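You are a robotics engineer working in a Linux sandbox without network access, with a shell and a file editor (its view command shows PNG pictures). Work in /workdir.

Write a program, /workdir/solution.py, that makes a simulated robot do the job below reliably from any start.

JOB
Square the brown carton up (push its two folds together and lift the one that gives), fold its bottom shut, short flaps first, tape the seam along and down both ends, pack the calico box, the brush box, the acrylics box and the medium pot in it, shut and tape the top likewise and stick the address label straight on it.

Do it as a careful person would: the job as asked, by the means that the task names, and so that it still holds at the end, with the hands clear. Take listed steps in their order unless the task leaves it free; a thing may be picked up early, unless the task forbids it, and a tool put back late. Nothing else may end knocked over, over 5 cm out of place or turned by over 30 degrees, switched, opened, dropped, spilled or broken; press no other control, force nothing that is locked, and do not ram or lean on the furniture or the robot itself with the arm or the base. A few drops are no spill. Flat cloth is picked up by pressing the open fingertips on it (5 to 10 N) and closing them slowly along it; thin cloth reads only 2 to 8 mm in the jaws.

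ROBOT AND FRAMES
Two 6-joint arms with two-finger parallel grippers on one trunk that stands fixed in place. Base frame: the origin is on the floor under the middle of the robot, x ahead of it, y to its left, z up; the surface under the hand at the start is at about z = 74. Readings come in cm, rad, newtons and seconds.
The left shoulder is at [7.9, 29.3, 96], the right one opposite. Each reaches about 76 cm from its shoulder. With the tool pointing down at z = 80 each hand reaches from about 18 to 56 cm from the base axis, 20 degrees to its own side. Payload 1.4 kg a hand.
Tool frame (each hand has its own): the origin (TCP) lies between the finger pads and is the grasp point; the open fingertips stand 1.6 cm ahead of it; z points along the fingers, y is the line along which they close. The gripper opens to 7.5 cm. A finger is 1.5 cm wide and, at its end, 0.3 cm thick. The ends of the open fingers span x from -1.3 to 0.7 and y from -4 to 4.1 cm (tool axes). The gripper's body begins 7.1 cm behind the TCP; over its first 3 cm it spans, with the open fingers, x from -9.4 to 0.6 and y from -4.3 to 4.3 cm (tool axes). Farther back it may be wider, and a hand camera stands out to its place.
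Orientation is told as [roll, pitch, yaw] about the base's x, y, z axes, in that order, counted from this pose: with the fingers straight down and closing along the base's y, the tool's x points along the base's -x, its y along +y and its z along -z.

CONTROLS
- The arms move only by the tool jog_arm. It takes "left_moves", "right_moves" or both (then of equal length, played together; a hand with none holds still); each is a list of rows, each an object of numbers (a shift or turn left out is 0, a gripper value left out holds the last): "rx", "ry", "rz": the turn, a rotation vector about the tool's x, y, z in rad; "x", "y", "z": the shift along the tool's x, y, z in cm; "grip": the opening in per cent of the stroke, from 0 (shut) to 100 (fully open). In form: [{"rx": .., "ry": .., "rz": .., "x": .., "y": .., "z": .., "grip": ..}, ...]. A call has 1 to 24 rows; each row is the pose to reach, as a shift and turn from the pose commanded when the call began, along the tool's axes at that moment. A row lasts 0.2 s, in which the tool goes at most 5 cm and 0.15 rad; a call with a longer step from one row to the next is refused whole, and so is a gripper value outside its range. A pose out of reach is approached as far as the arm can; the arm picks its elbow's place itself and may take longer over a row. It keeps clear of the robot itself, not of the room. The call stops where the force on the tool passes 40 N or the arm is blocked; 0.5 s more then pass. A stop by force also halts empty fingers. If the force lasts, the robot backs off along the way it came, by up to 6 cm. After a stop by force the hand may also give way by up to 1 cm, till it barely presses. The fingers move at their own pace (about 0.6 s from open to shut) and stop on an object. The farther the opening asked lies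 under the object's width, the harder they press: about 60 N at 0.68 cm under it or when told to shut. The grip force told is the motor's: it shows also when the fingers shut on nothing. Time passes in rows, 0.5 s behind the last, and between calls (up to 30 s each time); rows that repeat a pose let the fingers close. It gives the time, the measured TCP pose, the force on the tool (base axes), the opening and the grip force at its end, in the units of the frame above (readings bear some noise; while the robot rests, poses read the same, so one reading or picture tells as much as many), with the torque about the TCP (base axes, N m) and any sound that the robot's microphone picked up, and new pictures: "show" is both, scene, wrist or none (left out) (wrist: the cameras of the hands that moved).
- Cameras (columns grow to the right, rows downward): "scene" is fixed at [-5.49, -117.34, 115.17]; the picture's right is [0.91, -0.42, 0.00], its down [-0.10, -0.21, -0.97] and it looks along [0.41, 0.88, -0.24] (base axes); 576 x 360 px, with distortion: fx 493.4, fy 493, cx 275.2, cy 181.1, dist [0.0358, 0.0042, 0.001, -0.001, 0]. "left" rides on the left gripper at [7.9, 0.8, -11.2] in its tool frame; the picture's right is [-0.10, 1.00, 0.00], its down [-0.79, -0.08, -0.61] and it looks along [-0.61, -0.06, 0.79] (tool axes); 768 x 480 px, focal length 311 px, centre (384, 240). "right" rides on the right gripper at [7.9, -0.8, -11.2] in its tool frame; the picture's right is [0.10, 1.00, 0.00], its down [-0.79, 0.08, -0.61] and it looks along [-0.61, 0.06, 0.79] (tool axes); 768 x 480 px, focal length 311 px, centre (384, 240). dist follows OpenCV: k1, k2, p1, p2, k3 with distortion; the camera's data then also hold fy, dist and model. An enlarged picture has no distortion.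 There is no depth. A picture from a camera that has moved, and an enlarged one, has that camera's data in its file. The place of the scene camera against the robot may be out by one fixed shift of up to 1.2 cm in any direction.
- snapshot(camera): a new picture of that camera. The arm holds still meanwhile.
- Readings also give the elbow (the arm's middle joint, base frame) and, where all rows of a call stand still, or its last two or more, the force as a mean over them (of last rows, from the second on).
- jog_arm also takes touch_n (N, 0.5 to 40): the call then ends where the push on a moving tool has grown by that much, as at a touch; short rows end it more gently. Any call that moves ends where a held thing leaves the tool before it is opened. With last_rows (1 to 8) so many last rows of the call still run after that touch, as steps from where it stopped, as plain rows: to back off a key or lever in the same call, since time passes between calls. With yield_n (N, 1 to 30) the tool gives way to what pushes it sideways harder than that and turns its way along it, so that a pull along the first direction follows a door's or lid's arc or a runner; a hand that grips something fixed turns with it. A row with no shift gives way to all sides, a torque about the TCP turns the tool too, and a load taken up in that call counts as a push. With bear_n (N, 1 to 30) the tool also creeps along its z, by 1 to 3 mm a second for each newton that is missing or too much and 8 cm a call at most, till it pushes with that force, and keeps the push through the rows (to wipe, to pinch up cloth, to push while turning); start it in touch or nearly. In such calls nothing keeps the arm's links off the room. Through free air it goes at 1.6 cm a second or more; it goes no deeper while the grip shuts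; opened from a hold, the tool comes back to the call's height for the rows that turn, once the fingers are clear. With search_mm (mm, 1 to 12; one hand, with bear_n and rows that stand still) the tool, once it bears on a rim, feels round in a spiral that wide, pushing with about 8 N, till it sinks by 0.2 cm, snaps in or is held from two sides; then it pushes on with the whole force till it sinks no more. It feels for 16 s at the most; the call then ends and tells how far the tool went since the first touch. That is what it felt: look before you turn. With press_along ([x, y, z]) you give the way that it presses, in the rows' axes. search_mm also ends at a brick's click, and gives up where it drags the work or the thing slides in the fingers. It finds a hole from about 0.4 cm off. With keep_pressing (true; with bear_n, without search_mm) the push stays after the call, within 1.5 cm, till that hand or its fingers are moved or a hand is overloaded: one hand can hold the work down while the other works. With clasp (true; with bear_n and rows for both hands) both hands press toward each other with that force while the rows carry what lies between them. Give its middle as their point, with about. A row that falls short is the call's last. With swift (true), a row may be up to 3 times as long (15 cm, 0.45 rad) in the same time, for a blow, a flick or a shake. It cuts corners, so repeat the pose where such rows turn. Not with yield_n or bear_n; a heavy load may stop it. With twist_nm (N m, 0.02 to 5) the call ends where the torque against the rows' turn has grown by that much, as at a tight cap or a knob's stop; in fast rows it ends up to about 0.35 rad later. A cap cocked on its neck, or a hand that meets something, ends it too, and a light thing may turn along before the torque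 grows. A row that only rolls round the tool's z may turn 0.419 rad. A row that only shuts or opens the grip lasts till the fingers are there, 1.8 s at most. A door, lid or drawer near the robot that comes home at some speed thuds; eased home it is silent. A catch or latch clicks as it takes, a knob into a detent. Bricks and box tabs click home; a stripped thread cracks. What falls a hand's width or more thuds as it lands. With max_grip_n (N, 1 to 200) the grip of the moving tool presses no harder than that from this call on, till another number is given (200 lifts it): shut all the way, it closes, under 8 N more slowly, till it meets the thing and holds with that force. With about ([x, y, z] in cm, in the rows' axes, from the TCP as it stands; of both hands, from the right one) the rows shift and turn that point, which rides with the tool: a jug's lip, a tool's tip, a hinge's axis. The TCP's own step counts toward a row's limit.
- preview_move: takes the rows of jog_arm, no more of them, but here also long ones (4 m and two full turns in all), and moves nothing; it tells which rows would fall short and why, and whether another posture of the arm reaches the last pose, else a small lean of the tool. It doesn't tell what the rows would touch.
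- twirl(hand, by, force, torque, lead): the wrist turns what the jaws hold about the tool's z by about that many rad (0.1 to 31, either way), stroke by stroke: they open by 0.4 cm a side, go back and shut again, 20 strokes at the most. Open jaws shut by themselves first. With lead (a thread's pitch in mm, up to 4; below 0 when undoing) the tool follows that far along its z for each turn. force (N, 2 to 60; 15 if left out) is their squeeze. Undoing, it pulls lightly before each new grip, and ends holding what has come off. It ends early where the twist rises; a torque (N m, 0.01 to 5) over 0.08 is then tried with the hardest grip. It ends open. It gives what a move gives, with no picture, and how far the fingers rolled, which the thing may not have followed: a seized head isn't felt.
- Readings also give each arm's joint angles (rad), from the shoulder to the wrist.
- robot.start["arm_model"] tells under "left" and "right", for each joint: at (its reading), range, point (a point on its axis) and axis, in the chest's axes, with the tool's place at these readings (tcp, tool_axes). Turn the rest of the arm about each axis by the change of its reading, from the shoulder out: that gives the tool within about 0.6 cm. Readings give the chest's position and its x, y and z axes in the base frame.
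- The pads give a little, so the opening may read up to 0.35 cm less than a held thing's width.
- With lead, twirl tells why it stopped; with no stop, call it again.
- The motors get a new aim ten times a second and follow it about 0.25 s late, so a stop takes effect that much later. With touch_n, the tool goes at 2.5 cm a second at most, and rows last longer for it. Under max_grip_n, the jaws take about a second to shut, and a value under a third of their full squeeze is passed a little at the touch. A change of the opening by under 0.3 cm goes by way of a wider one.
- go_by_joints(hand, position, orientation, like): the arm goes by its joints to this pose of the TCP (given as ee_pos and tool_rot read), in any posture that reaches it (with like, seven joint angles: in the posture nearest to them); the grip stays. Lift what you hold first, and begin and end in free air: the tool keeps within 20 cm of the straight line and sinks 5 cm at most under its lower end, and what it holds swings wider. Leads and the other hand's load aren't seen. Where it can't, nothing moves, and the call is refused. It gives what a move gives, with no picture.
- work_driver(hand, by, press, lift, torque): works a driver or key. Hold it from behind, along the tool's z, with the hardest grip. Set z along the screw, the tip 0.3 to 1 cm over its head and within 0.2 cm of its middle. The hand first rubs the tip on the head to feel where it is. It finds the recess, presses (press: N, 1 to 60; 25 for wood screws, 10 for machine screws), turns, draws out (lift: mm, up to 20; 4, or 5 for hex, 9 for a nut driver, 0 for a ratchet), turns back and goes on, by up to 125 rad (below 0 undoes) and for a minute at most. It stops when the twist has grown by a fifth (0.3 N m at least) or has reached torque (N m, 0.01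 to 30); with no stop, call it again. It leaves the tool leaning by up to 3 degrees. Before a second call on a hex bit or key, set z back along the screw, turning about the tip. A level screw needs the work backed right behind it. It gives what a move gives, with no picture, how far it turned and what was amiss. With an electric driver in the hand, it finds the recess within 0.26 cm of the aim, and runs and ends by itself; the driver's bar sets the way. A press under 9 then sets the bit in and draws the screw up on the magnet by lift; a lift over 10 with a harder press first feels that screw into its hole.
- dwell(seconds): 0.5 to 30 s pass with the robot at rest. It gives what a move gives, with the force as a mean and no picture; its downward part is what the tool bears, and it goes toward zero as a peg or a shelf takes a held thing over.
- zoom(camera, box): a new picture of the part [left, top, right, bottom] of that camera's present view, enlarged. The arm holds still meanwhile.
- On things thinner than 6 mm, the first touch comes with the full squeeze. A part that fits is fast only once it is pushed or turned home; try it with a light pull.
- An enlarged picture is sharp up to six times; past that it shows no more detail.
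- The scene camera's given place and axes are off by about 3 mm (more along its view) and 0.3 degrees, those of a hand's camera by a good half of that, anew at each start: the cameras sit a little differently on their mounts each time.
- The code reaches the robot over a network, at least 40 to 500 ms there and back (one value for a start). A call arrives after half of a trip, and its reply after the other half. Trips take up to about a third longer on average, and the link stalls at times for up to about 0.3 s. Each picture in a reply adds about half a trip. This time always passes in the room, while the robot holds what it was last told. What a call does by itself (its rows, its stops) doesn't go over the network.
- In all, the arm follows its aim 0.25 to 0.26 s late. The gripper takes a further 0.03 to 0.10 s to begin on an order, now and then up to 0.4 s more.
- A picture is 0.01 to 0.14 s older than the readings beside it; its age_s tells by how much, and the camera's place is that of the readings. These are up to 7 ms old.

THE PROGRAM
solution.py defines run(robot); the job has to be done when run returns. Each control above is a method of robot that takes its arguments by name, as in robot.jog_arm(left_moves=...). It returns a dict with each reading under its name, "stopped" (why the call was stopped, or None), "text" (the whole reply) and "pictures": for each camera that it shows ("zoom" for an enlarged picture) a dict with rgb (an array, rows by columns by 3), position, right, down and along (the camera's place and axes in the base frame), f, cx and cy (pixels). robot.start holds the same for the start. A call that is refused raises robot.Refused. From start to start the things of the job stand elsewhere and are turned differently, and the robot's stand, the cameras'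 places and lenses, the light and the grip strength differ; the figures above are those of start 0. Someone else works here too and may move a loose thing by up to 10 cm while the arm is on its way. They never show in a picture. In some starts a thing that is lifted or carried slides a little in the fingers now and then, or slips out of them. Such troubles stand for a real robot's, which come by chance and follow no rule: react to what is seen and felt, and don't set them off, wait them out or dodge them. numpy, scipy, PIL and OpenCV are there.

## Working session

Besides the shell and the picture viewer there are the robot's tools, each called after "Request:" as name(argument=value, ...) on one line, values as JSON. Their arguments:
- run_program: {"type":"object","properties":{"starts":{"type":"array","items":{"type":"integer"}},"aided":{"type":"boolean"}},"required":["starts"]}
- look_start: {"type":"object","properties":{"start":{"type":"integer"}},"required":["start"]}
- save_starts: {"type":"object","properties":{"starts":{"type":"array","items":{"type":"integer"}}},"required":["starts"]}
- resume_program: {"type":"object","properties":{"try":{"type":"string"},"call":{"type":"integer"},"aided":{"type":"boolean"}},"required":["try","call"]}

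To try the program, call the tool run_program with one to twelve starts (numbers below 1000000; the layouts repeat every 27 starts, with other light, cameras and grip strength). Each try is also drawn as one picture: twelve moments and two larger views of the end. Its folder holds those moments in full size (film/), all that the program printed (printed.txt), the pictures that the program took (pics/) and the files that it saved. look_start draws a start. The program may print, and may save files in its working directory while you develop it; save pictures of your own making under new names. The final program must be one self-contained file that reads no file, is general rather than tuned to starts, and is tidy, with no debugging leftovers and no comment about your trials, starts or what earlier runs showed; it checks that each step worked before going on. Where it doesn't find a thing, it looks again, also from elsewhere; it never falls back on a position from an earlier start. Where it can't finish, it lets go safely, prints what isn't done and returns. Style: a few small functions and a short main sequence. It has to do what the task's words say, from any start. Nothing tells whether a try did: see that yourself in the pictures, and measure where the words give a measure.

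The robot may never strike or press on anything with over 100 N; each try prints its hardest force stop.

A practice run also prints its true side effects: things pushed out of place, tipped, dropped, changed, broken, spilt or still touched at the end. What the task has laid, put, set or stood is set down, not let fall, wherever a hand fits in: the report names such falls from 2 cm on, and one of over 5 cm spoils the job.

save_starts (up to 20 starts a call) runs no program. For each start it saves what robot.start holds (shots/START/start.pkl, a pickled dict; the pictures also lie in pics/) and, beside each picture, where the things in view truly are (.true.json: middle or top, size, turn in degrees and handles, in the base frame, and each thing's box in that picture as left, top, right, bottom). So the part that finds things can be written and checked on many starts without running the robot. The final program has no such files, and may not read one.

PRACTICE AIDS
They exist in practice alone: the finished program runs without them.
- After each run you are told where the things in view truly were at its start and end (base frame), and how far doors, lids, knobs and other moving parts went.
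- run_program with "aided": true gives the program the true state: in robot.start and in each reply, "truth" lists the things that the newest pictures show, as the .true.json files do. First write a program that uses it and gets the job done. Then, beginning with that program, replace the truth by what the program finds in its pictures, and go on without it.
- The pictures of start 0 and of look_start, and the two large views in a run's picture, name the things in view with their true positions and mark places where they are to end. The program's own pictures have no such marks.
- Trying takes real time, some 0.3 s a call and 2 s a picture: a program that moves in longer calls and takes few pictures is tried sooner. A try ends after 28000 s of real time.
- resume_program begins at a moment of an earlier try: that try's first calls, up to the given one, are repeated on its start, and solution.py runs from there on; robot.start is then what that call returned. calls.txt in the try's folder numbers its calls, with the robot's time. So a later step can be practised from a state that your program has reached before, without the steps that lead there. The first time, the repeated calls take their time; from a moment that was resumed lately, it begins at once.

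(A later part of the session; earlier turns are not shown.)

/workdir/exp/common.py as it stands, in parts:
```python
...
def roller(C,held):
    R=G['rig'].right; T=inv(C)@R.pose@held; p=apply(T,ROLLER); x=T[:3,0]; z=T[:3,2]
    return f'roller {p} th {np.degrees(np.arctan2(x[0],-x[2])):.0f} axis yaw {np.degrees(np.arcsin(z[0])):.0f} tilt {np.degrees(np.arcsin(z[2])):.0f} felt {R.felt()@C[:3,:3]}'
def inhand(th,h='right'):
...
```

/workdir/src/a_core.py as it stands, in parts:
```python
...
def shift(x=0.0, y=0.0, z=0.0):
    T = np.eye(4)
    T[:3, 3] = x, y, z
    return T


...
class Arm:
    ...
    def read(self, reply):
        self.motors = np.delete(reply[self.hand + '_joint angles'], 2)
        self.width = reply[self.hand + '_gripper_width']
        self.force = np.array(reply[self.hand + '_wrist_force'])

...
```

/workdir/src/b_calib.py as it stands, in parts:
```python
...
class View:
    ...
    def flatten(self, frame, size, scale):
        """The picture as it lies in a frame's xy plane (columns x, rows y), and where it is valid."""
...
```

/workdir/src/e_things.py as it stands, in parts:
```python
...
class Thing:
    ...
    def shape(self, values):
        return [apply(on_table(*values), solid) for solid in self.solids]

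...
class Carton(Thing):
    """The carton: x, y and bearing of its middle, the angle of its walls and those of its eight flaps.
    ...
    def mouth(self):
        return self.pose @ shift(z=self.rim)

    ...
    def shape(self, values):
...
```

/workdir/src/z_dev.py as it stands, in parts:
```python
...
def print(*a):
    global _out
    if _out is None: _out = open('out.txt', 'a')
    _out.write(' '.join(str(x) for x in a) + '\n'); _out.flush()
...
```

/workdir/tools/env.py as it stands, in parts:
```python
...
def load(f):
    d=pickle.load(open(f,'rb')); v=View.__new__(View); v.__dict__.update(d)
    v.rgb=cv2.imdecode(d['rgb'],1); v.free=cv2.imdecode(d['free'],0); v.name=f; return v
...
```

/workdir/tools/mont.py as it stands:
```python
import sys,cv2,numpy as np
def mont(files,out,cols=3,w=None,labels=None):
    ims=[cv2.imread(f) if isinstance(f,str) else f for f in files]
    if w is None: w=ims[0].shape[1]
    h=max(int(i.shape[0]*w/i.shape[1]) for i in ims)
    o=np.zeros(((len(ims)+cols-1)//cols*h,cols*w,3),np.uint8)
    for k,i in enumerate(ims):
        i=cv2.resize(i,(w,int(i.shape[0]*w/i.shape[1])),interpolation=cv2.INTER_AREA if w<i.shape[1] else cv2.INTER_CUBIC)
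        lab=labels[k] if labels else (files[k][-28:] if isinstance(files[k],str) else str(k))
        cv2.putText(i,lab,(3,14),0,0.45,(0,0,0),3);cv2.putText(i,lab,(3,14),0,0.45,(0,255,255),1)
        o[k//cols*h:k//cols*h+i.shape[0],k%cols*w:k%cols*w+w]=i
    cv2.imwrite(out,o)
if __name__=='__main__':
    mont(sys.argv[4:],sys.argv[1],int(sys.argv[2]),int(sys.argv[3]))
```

Request:
resume_program(try="065_start0", call=84, aided=true)

```text
start 0: the program ran to its end; ended at 388 s after 77 calls; force stops 0; side effects: none; picture: runs/067_start0/film.png
truly, at the start (base frame, cm): brown carton middle [52.0, -15.9, 74.2], turned -97.0 degrees; calico box middle [40.8, 2.0, 75.8], turned 14.0 degrees; brown carton inside top [47.8, -15.3, 81.8], turned -97.0 degrees; brush box middle [42.7, 11.3, 75.0], turned 22.0 degrees; acrylics box middle [30.5, 20.4, 75.7], turned 176.0 degrees; medium pot middle [58.1, 25.1, 75.9], turned -75.0 degrees; address label middle [61.5, 11.3, 81.5], turned -99.0 degrees; brown carton front bottom flap middle [43.4, -14.8, 74.2], turned to 0.0 degrees (shut 90.0, open 0.0); brown carton back bottom flap middle [41.5, -29.6, 75.1], turned to 0.0 degrees (shut 90.0, open 0.0); brown carton left bottom flap middle [44.3, -11.3, 74.8], turned to 0.0 degrees (shut 90.0, open 0.0); brown carton right bottom flap middle [41.5, -33.2, 74.4], turned to -0.0 degrees (shut 90.0, open 0.0); brown carton back wall middle [50.1, -30.7, 75.1], turned to 178.0 degrees (shut 90.0, open 0.0); brown carton left wall middle [52.5, -12.4, 74.8], turned to 2.0 degrees (shut 90.0, open 0.0); brown carton right wall middle [49.7, -34.2, 74.4], turned to 2.0 degrees (shut 90.0, open 0.0); brown carton front top flap middle [60.6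, -17.0, 74.2], turned to 0.0 degrees (shut 90.0, open 0.0); brown carton back top flap middle [58.7, -31.8, 75.1], turned to 0.0 degrees (shut 90.0, open 0.0)
truly, at the end (base frame, cm): brown carton middle [38.6, -21.0, 86.4], turned -46.0 degrees; calico box middle [41.3, 5.0, 75.8], turned 15.0 degrees; brown carton inside top [44.2, -15.7, 90.6], turned -46.0 degrees; brush box middle [42.6, 11.5, 75.0], turned 21.0 degrees; acrylics box middle [30.5, 20.4, 75.7], turned 176.0 degrees; medium pot middle [58.1, 25.1, 75.9], turned -75.0 degrees; address label middle [61.5, 11.3, 81.5], turned -99.0 degrees; brown carton front bottom flap middle [41.4, -18.3, 91.2], turned to 90.2 degrees (shut 90.0, open 0.0); brown carton left bottom flap middle [38.9, -10.0, 90.8], turned to 90.0 degrees (shut 90.0, open 0.0); brown carton right bottom flap middle [48.9, -20.8, 90.8], turned to 90.0 degrees (shut 90.0, open 0.0); brown carton back bottom flap middle [46.5, -12.5, 91.2], turned to 90.3 degrees (shut 90.0, open 0.0); brown carton left wall middle [36.2, -7.4, 86.4], turned to 92.4 degrees (shut 90.0, open 0.0); brown carton right wall middle [51.7, -23.5, 86.4], turned to 92.4 degrees (shut 90.0, open 0.0); brown carton back wall middle [49.2, -9.9, 86.4], turned to 87.6 degrees (shut 90.0, open 0.0); brown carton front top flap middle [38.6, -21.0, 77.8], turned to -0.2 degrees (shut 90.0, open 0.0); brown carton left top flap middle [36.2, -7.4, 78.2], turned to 0.0 degrees (shut 90.0, open 0.0)
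truly, parts that move: brown carton front bottom flap turns from 90 (shut) to 0 (open) degrees: 0 at the start, 0 to 90.3 on the way, 90.2 at the end; brown carton back bottom flap turns from 90 (shut) to 0 (open) degrees: 0 at the start, -1.5 to 90.3 on the way, 90.3 at the end; brown carton left bottom flap turns from 90 (shut) to 0 (open) degrees: 0 at the start, 0 to 143.1 on the way, 90 at the end; brown carton right bottom flap turns from 90 (shut) to 0 (open) degrees: -0 at the start, -0 to 95.8 on the way, 90 at the end; brown carton back wall turns from 90 (shut) to 0 (open) degrees: 178 at the start, 87.5 to 178 on the way, 87.6 at the end; brown carton left wall turns from 90 (shut) to 0 (open) degrees: 2 at the start, 2 to 92.5 on the way, 92.4 at the end; brown carton right wall turns from 90 (shut) to 0 (open) degrees: 2 at the start, 2 to 92.5 on the way, 92.4 at the end; brown carton front top flap turns from 90 (shut) to 0 (open) degrees: 0 at the start, -0.4 to 4.8 on the way, -0.2 at the end
```

```bash
cd /workdir && ./show 3 512
```

```text
06:29:50
## runs/067_start0
[87] short l d-.2,.4,-.3 F0,0,-6 r d1.2,.4,-.4 F-2,-0,-3 | C-.3,.4 y-1 t90 W88 F 66 0 96 -0
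[89] far l d-.2,.4,-.3 F-0,0,-6 r d-.7,.1,.3 F2,0,-6 | C-.4,.4 y-1 t90 W89 F 94 0 96 -0
[91] shut l d-.4,.4,-.5 F-0,0,-5 | C-.4,.3 y-1 t90 W89 F 95 0 104 0
[93] roll l d.4,1.5,1.9 F2,-2,-3 r d.2,2.5,.6 F1,-2,-5 | C.4,2.9 y-3 t97 W92 F 96 -0 143 65
[95] r off | C.8,3.0 y-3 t99 W92 F 96 -0 142 65
[96] back l d.3,-.4,.8 F-1,1,0 | C.9,.0 y-2 t90 W87 F 80 -0 98 30
[97] off | C.8,.2 y-3 t90 W87 F 80 -0 98 30
[99] find carton  s0.93 46.6,-15.5,-45.2,87.5 81,1,89,29 err -.2,.1,.5,.1 87 F 80 -0 98 30
[103] bar r d-1.0,.3,0 F0,-3,-7 | C.3,.1 y-0 t90 W88 F 90 -2 90 90
[107] find carton  s0.93 45.7,-16.0,-44.8,87.2 86,-0,92,46 err -.2,.2,.4,-.2 87 F 85 -2 89 48
[109] first r d-.3,.3,-.1 F0,-1,-9 | C.4,-.2 y1 t90 W87 F 90 -1 90 90
[111] pinch 0.3 l d.2,-.3,-.5 F-3,0,2 | C.3,0 y0 t90 W88 F 90 1 90 90
[112] 75 l d.0,.5,-.2 F-3,-1,1 r d-.4,.5,-.1 F0,-2,-8 | C.3,-.1 y0 t90 W88 F 90 74 90 90
[115] pre | C.3,-.1 y0 t90 W88 F 90 39 90 90
[116] 90 l d.3,-.3,.3 F1,0,-7 r d-.4,.6,-.2 F0,-2,-8 | C.3,-.1 y0 t90 W88 F 90 88 90 90
[117] held l d.3,-.3,.4 F1,0,-7 | C.3,-.1 y0 t90 W88 F 90 88 90 90
[120] find carton  s0.77 45.7,-16.2,-43.8,87.2 86,90,96,91 err -.2,.0,.7,-.3 88 F 90 88 90 90
== checkpoint fold at call 120, 296 s, real 133
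[122] find tape g  s0.78 58.2,-47.7,42.3  err -.2,.2,-.7 
[128] find tape g  s0.77 58.6,-47.7,42.2  err -.2,.4,1.2 
   [131] !! heard: rip, snap
[132] (14.5, -5, 10) r d-1.2,.2,-.1 F1,1,-2 | C-.5,.0 y-1 t90 W92 F 90 88 90 90
   [136] !! heard: rip, rip
[136] (12.6, -0.8, 5, -5) r d-.2,.0,.1 F-4,1,-2 | C-.8,-.1 y-1 t90 W92 F 90 88 90 90
   [137] !! heard: rip
[137] (8.5, 1.2, 15, -2, -7) r d2.5,-.4,.2 F-2,0,-7 | C-.8,-.1 y-1 t90 W92 F 90 88 90 90
[139] aside l d.0,-.3,.1 F1,0,-9 | C-2.3,1.8 y-6 t90 W92 F 90 90 90 90
   [140] !! heard: rip, snap
[141] (-8, 1.2, 42, -0.5, -7) r d1.1,-.8,.5 F-1,-1,-4 | C-2.3,1.8 y-6 t90 W92 F 90 90 90 90
[142] (-10.0, 1.2, 47, -0.5, -6) r d.9,-.9,.5 F-1,0,-4 | C-2.3,1.8 y-6 t90 W92 F 90 90 90 90
[143] (-10.7, 1.2, 47, -0.5, -6) r d1.2,-1.1,.5 F-1,0,-4 | C-2.3,1.8 y-6 t90 W92 F 90 90 90 90
[144] (-11.4, 1.2, 47, -0.5, -6) r d.7,-.8,.5 F-0,1,-5 | C-2.3,1.8 y-6 t90 W92 F 90 90 90 90
[145] (-12.1, 1.2, 47, -0.5, -6) r d.6,-.8,.5 F0,1,-5 | C-2.3,1.8 y-6 t90 W92 F 90 90 90 90
[146] (-12.8, 1.2, 47, -0.5, -6) r d.6,-.8,.6 F0,1,-5 | C-2.3,1.8 y-6 t90 W92 F 90 90 90 90
[147] (-13.5, 1.2, 47, -0.5, -6) r d.7,-.8,.6 F-0,1,-5 | C-2.3,1.8 y-6 t90 W92 F 90 90 90 90
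[148] (-14.2, 1.2, 47, -0.5, -6) r d-1.5,-1.3,-2.1 F1,2,-2 | C-2.3,1.8 y-6 t90 W92 F 90 90 90 90
   [149] !! heard: rip
[149] (-12.6, -5, 50, 6) r d3.5,-.4,5.6 F5,0,-5 | C3.5,.5 y8 t90 W92 F 90 90 90 90
[151] (-15, -5, 30) r d.1,-.8,.1 F0,0,1 | C3.5,.5 y8 t90 W92 F 90 90 90 90
   [152] !! heard: snap
[154] (25, 4, 10) r d.5,-1.0,-.5 F0,1,-2 | t90 W92 F 90 90 90 90
[157] laid r d.1,.1,-.1 F-0,-1,-0 | t90 W92 F 90 ? ? 90
[161] find carton  s0.87 44.0,-15.4,-45.8,89.8 84,91,97,92 err .0,.0,.3,-2.6 92 F 90 90 90 90
== checkpoint tape at call 161, 388 s, real 300
end 161 calls 388 s real 300 cpu 5
```

View /workdir/tmp/a.png

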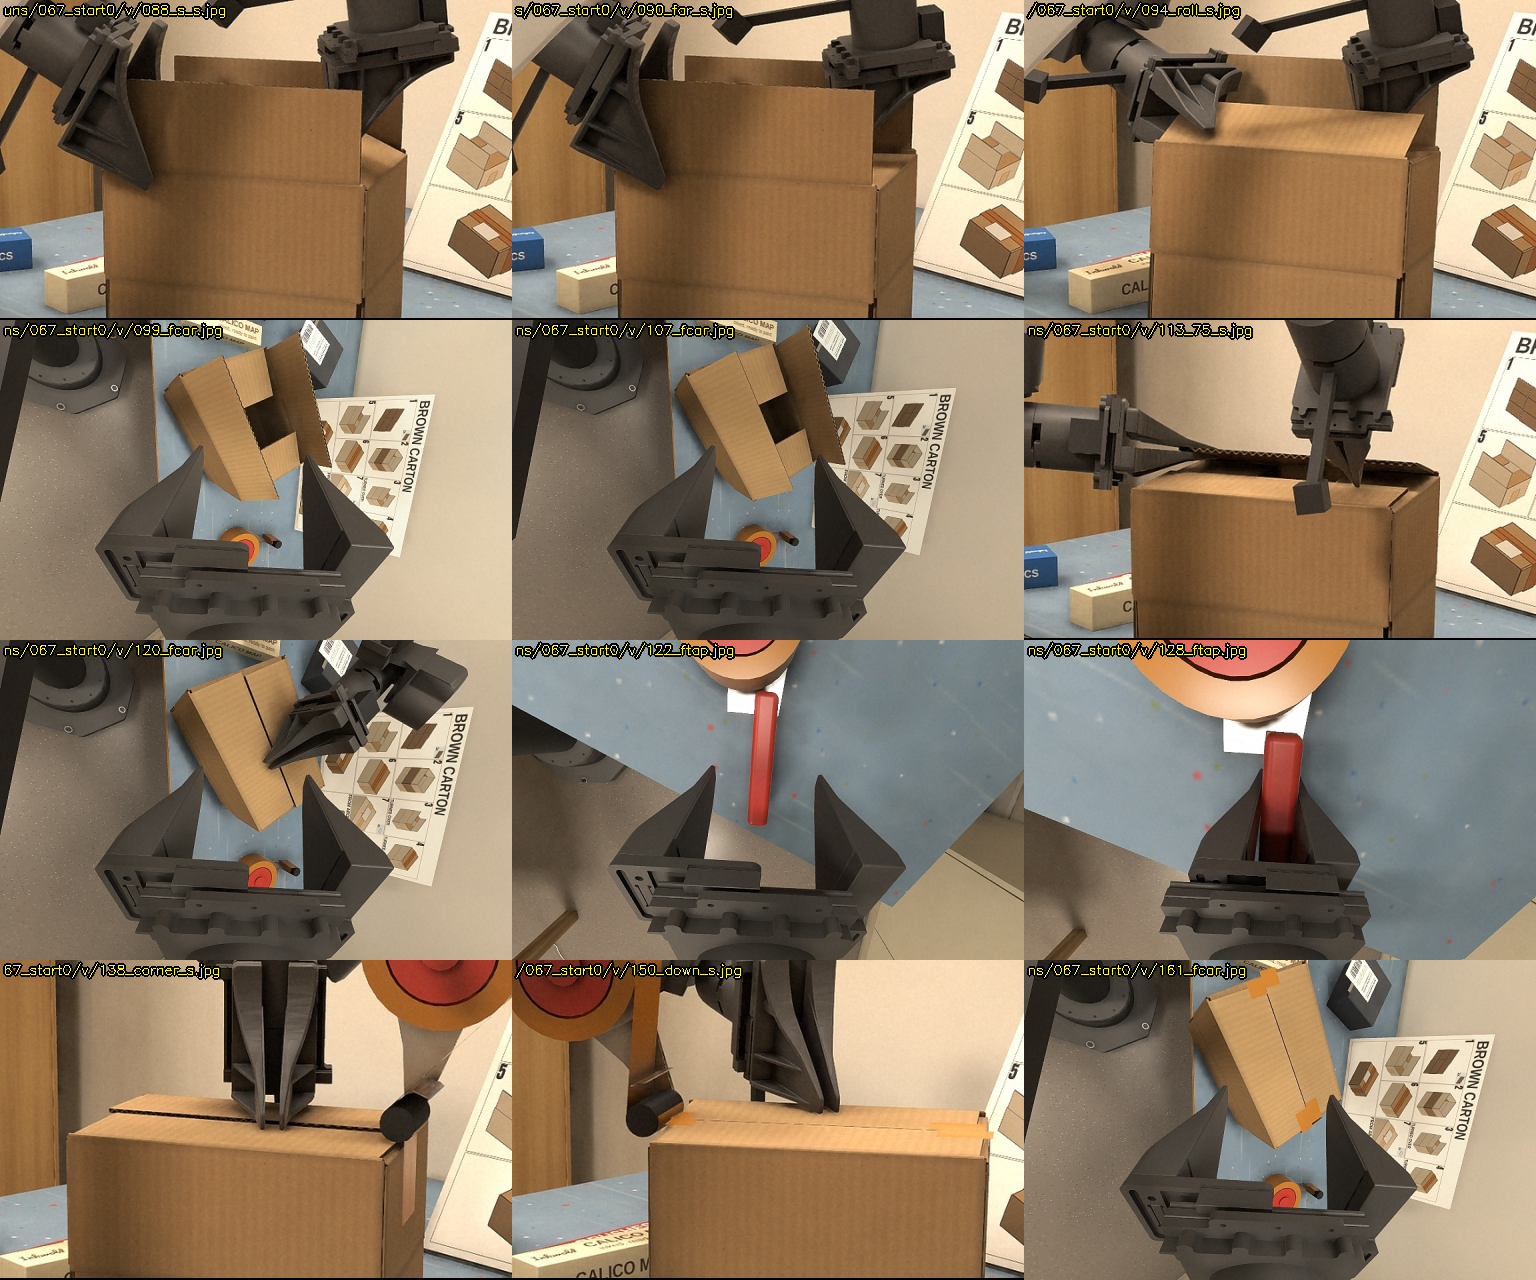

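```bash
cd /workdir && for f in $(grep -l "roller \[" runs/0[3-5]*/out.txt | tail -4); do echo "## $f"; grep -E "roller|heard|stopped" $f | sed -E 's/\| l \[[^]]*\] d(\[[^]]*\]) a\[[^]]*\] (F\[[^]]*\]) w[0-9.]+/L\1\2/; s/\| r \[[^]]*\] d(\[[^]]*\]) a\[[^]]*\] (F\[[^]]*\]) w[0-9.]+/R\2/; s/ W .*//; s/ +/ /g; s/axis yaw/y/' | cut -c1-175 | head -${N:-22}; done | tail -48; cat exp/e37.py
```

```text
140 (8.5, 1.2, 15, -2, -7) roller [ 6.6 0.1 18.5] th 13 y 1 tilt -0 felt [-0.8 0.4 -7.7]
roller [ 6.6 0.1 18.6] th 13 y 1 tilt -0 felt [-0.7 0.7 -8.1]
 [145] !! heard: rip, rip
145 (4, 1.2, 22, -2, -7) roller [ 2.4 0.2 18.7] th 20 y 2 tilt -1 felt [-0.4 0.8 -8.3]
 [147] !! heard: rip, rip
147 (0, 1.2, 30, -1.5, -5) roller [-1.3 0.3 18.6] th 29 y 2 tilt -1 felt [ 0.1 0.6 -5.5]
148 (-4, 1.2, 36, -1, -3.5) roller [-4.7 0.3 18.7] th 35 y 2 tilt -1 felt [-1.2 -1.6 -1.5]
150 (-8, 1.2, 42, -0.7, -2) roller [-8.5 0.8 18.7] th 42 y 1 tilt -1 felt [-2.3 -3. 0.4]
## runs/053_start22/out.txt
 [152] !! heard: snap, rip
152 (-9, 1.2, 45, 0, -7) roller [-8.9 0.8 18.8] th 46 y 1 tilt -0 felt [-2.9 -4. -3.3]
 [154] !! heard: rip
154 (-11, 1.2, 50, 0, -7) roller [-9.9 -0.1 18.9] th 53 y 0 tilt 1 felt [-2.7 -2.9 -4.5]
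155 (-12.3, 0.5, 52, 0, -4) roller [-10.6 -0.2 18.8] th 56 y 0 tilt 1 felt [-4.2 -4.2 -2. ]
157 (-12.55, -1.2, 54, 2, 0) roller [-9.7 -1. 18.4] th 61 y -2 tilt 2 felt [-2. -2.4 -1.5]
 [158] !! heard: snap
158 (-12.55, -1.2, 54, 6, 0) roller [-7. -3.4 18.6] th 66 y -5 tilt 4 felt [-1.2 -2.1 -0.4]
159 (-12.55, -5, 54, 6, 0) roller [-5. -4.2 18.8] th 73 y -7 tilt 5 felt [-0.3 -2. -6.1]
161 (-12.55, -5, 46, 4, 0) roller [-5. -3.2 18.7] th 61 y -7 tilt 0 felt [-1.2 -0.8 -8.4]
162 (-12.55, -5, 38, 4, 0) roller [-4.7 -1.9 18.8] th 52 y -7 tilt -2 felt [-1.9 -0.6 -8.5]
 [163] !! heard: rip
163 (-12.55, -5, 30, 4, 0) roller [-5.6 0.6 18.8] th 41 y -5 tilt -6 felt [-2.7 -1.8 -5.4]
164 (-12.55, -5, 22, 4, 0) roller [-5.9 2.2 18.9] th 33 y -4 tilt -9 felt [-1.4 -0.7 -4.9]
 [166] !! heard: snap
166 (-18, -5, 22, 0, 0) roller [-17.8 -0.3 12.2] th 23 y 1 tilt 1 felt [-1.4 -3.1 4.2]
168 (-18, 5, 22, 0, 0) roller [-18. -0.3 21.8] th 22 y 1 tilt 1 felt [-1.1 -2.8 3.5]
## runs/054_start22/out.txt
 [145] !! heard: rip, rip, rip, rip
 [146] !! heard: rip
146 (-8, 1.2, 42, -0.5, -7) roller [-7.9 0.6 18.8] th 43 y 0 tilt -0 felt [-2.8 -3.1 -3.9]
 [147] !! heard: rip
147 (np.float64(-10.0), 1.2, 47, -0.5, -6) roller [-9.4 0.2 18.8] th 49 y 1 tilt 1 felt [-3.3 -3.4 -2.7]
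148 (np.float64(-10.7), 1.2, 47, -0.5, -6) roller [-10.2 0.4 18.8] th 48 y 0 tilt -0 felt [-4.7 -5.1 -2.5]
149 (np.float64(-11.4), 1.2, 47, -0.5, -6) roller [-12.5 0.3 17. ] th 45 y 1 tilt 1 felt [-1.8 -2.6 -1.3]
150 (-12.6, -1, 50, 0, 0) roller [-12.8 0.4 16.1] th 50 y 2 tilt 1 felt [-2.8 -3.9 3.1]
 [151] !! heard: rip
151 (-12.6, -1, 50, 6, 0) roller [-12.3 -0.2 16. ] th 52 y 2 tilt 2 felt [ 3.9 -2.2 2.3]
 [152] !! heard: rip
152 (-12.6, -5, 50, 6, 0) roller [-12.4 0.3 12.5] th 52 y 2 tilt 1 felt [ 4.3 -2.3 1. ]
 [154] !! heard: snap
154 (-13, -5, 30, 2, 0) roller [-12.6 -0.2 12.5] th 31 y 1 tilt -0 felt [-0.3 -2.8 2.2]
155 (-14, -5, 30, 0, 0) roller [-13.9 -0.6 11.5] th 30 y 0 tilt 2 felt [-2.6 -4.1 5.4]
156 (-15, -5, 30, 0, 0) roller [-14.6 -0.6 11.6] th 31 y 1 tilt 2 felt [-3.1 -5. 6.2]
157 (-16, -5, 30, 0, 0) roller [-15.7 -0.5 11.7] th 31 y 1 tilt 1 felt [-3.1 -5.3 6.4]
158 (-17, -5, 30, 0, 0) roller [-16.5 -0.5 11.7] th 31 y 1 tilt 2 felt [-2.5 -4. 4.5]
159 (-18, -5, 30, 0, 0) roller [-17.7 -0.4 11.8] th 31 y 1 tilt 1 felt [-2.7 -4.8 5.7]
160 (-19, -5, 30, 0, 0) roller [-18.6 -0.4 11.8] th 31 y 1 tilt 1 felt [-2.5 -4.5 5. ]
161 (-19, 8, 22, 0, 0) roller [-18.9 -0.1 25.1] th 22 y 1 tilt 1 felt [-0.9 -2.2 2.3]
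def experiment(rig,S):
    C=S['C']; L,R=rig.left,rig.right; at=[48,-23,91]; held=G['held']=S['held']; Z=17.55
    g=lambda x,z,th,fx,fz: (C@gunC(x,Z+z,th)@inv(held),C[:3,:3]@[fx,0,fz])
    where=lambda: apply(inv(C)@R.pose@held,ROLLER)
    def go(*ks,pic=False,speed=3,**k):
        rig.move(right=[g(*a) for a in ks],speed=speed,**k); print(G['rec'].n,ks[-1],roller(C,held))
        if pic: shot('p',apply(C,[min(ks[-1][0]+6,9),0,17]),16)
    go((6,1.2,18,-.5,-7),(-8,1.2,42,-.5,-7),speed=5); top=where()[2]; checkpoint('pre',S)
    for x in np.arange(-10,-15,-.7):
        go((round(x,1),1.2,47,-.5,-6),hold=0)
        if where()[2]<top-.7: break
    go((-12.6,-1,50,0,0)); go((-12.6,-1,50,6,0)); go((-12.6,-5,50,6,0),pic=True); say('down','l'); checkpoint('down',S)
    go((-12.6,-5,50,2,0),(-13,-5,30,2,0))
    for x in(-14,-15,-16,-17,-18,-19): go((x,-5,30,0,0))
    go((-19,8,22,0,0),speed=10); say('up','l'); P=L.fk(L.goal); rig.move([(P,FREE),shift(z=3)@P,shift(-3,14,6)@P],speed=8); shot('done',[44,-18,88],22); say('off'); checkpoint('taped',S)
    rig.swing(right=shift(z=13)@S['Gn']@inv(held)); rig.swing(cam_at(L,apply(C,[-28,5,26]),apply(C,[-11,0,14])),hold=3); shot('near',cams='l')
```

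```bash
cd /workdir && cat > tmp/t1.py <<'E'
exec(open('/workdir/tools/env.py').read())
v=load(glob.glob('runs/067_start0/v/161*.pkl')[0]); c=Carton(); c.stance='bottom up'; c.values=v.info[1]
a=v.flatten(c.mouth@shift(-15,-10,0.35),(30,20),25)[0][::-1,:,::-1]
b=cv2.imread(glob.glob('runs/067_start0/v/150*.jpg')[0]); d=cv2.imread(glob.glob('runs/067_start0/v/138*.jpg')[0]); print(b.shape, glob.glob('runs/05[45]_start22/v/*.jpg'))
h,w=b.shape[:2]
mont([np.ascontiguousarray(a),cv2.resize(b[h//4:h*3//4,w//2:],(750,500)),cv2.resize(d[h*3//8:h*7//8,w//2:],(750,500))]+[cv2.resize(cv2.imread(f),(750,500)) for f in glob.glob('runs/055_start22/v/*near*.jpg')],'tmp/a.png',2)
E
python3 tmp/t1.py
```

```text
(358, 576, 3) ['runs/055_start22/v/023_b_s.jpg', 'runs/055_start22/v/021_b_s.jpg', 'runs/054_start22/v/153_p_s.jpg']
```

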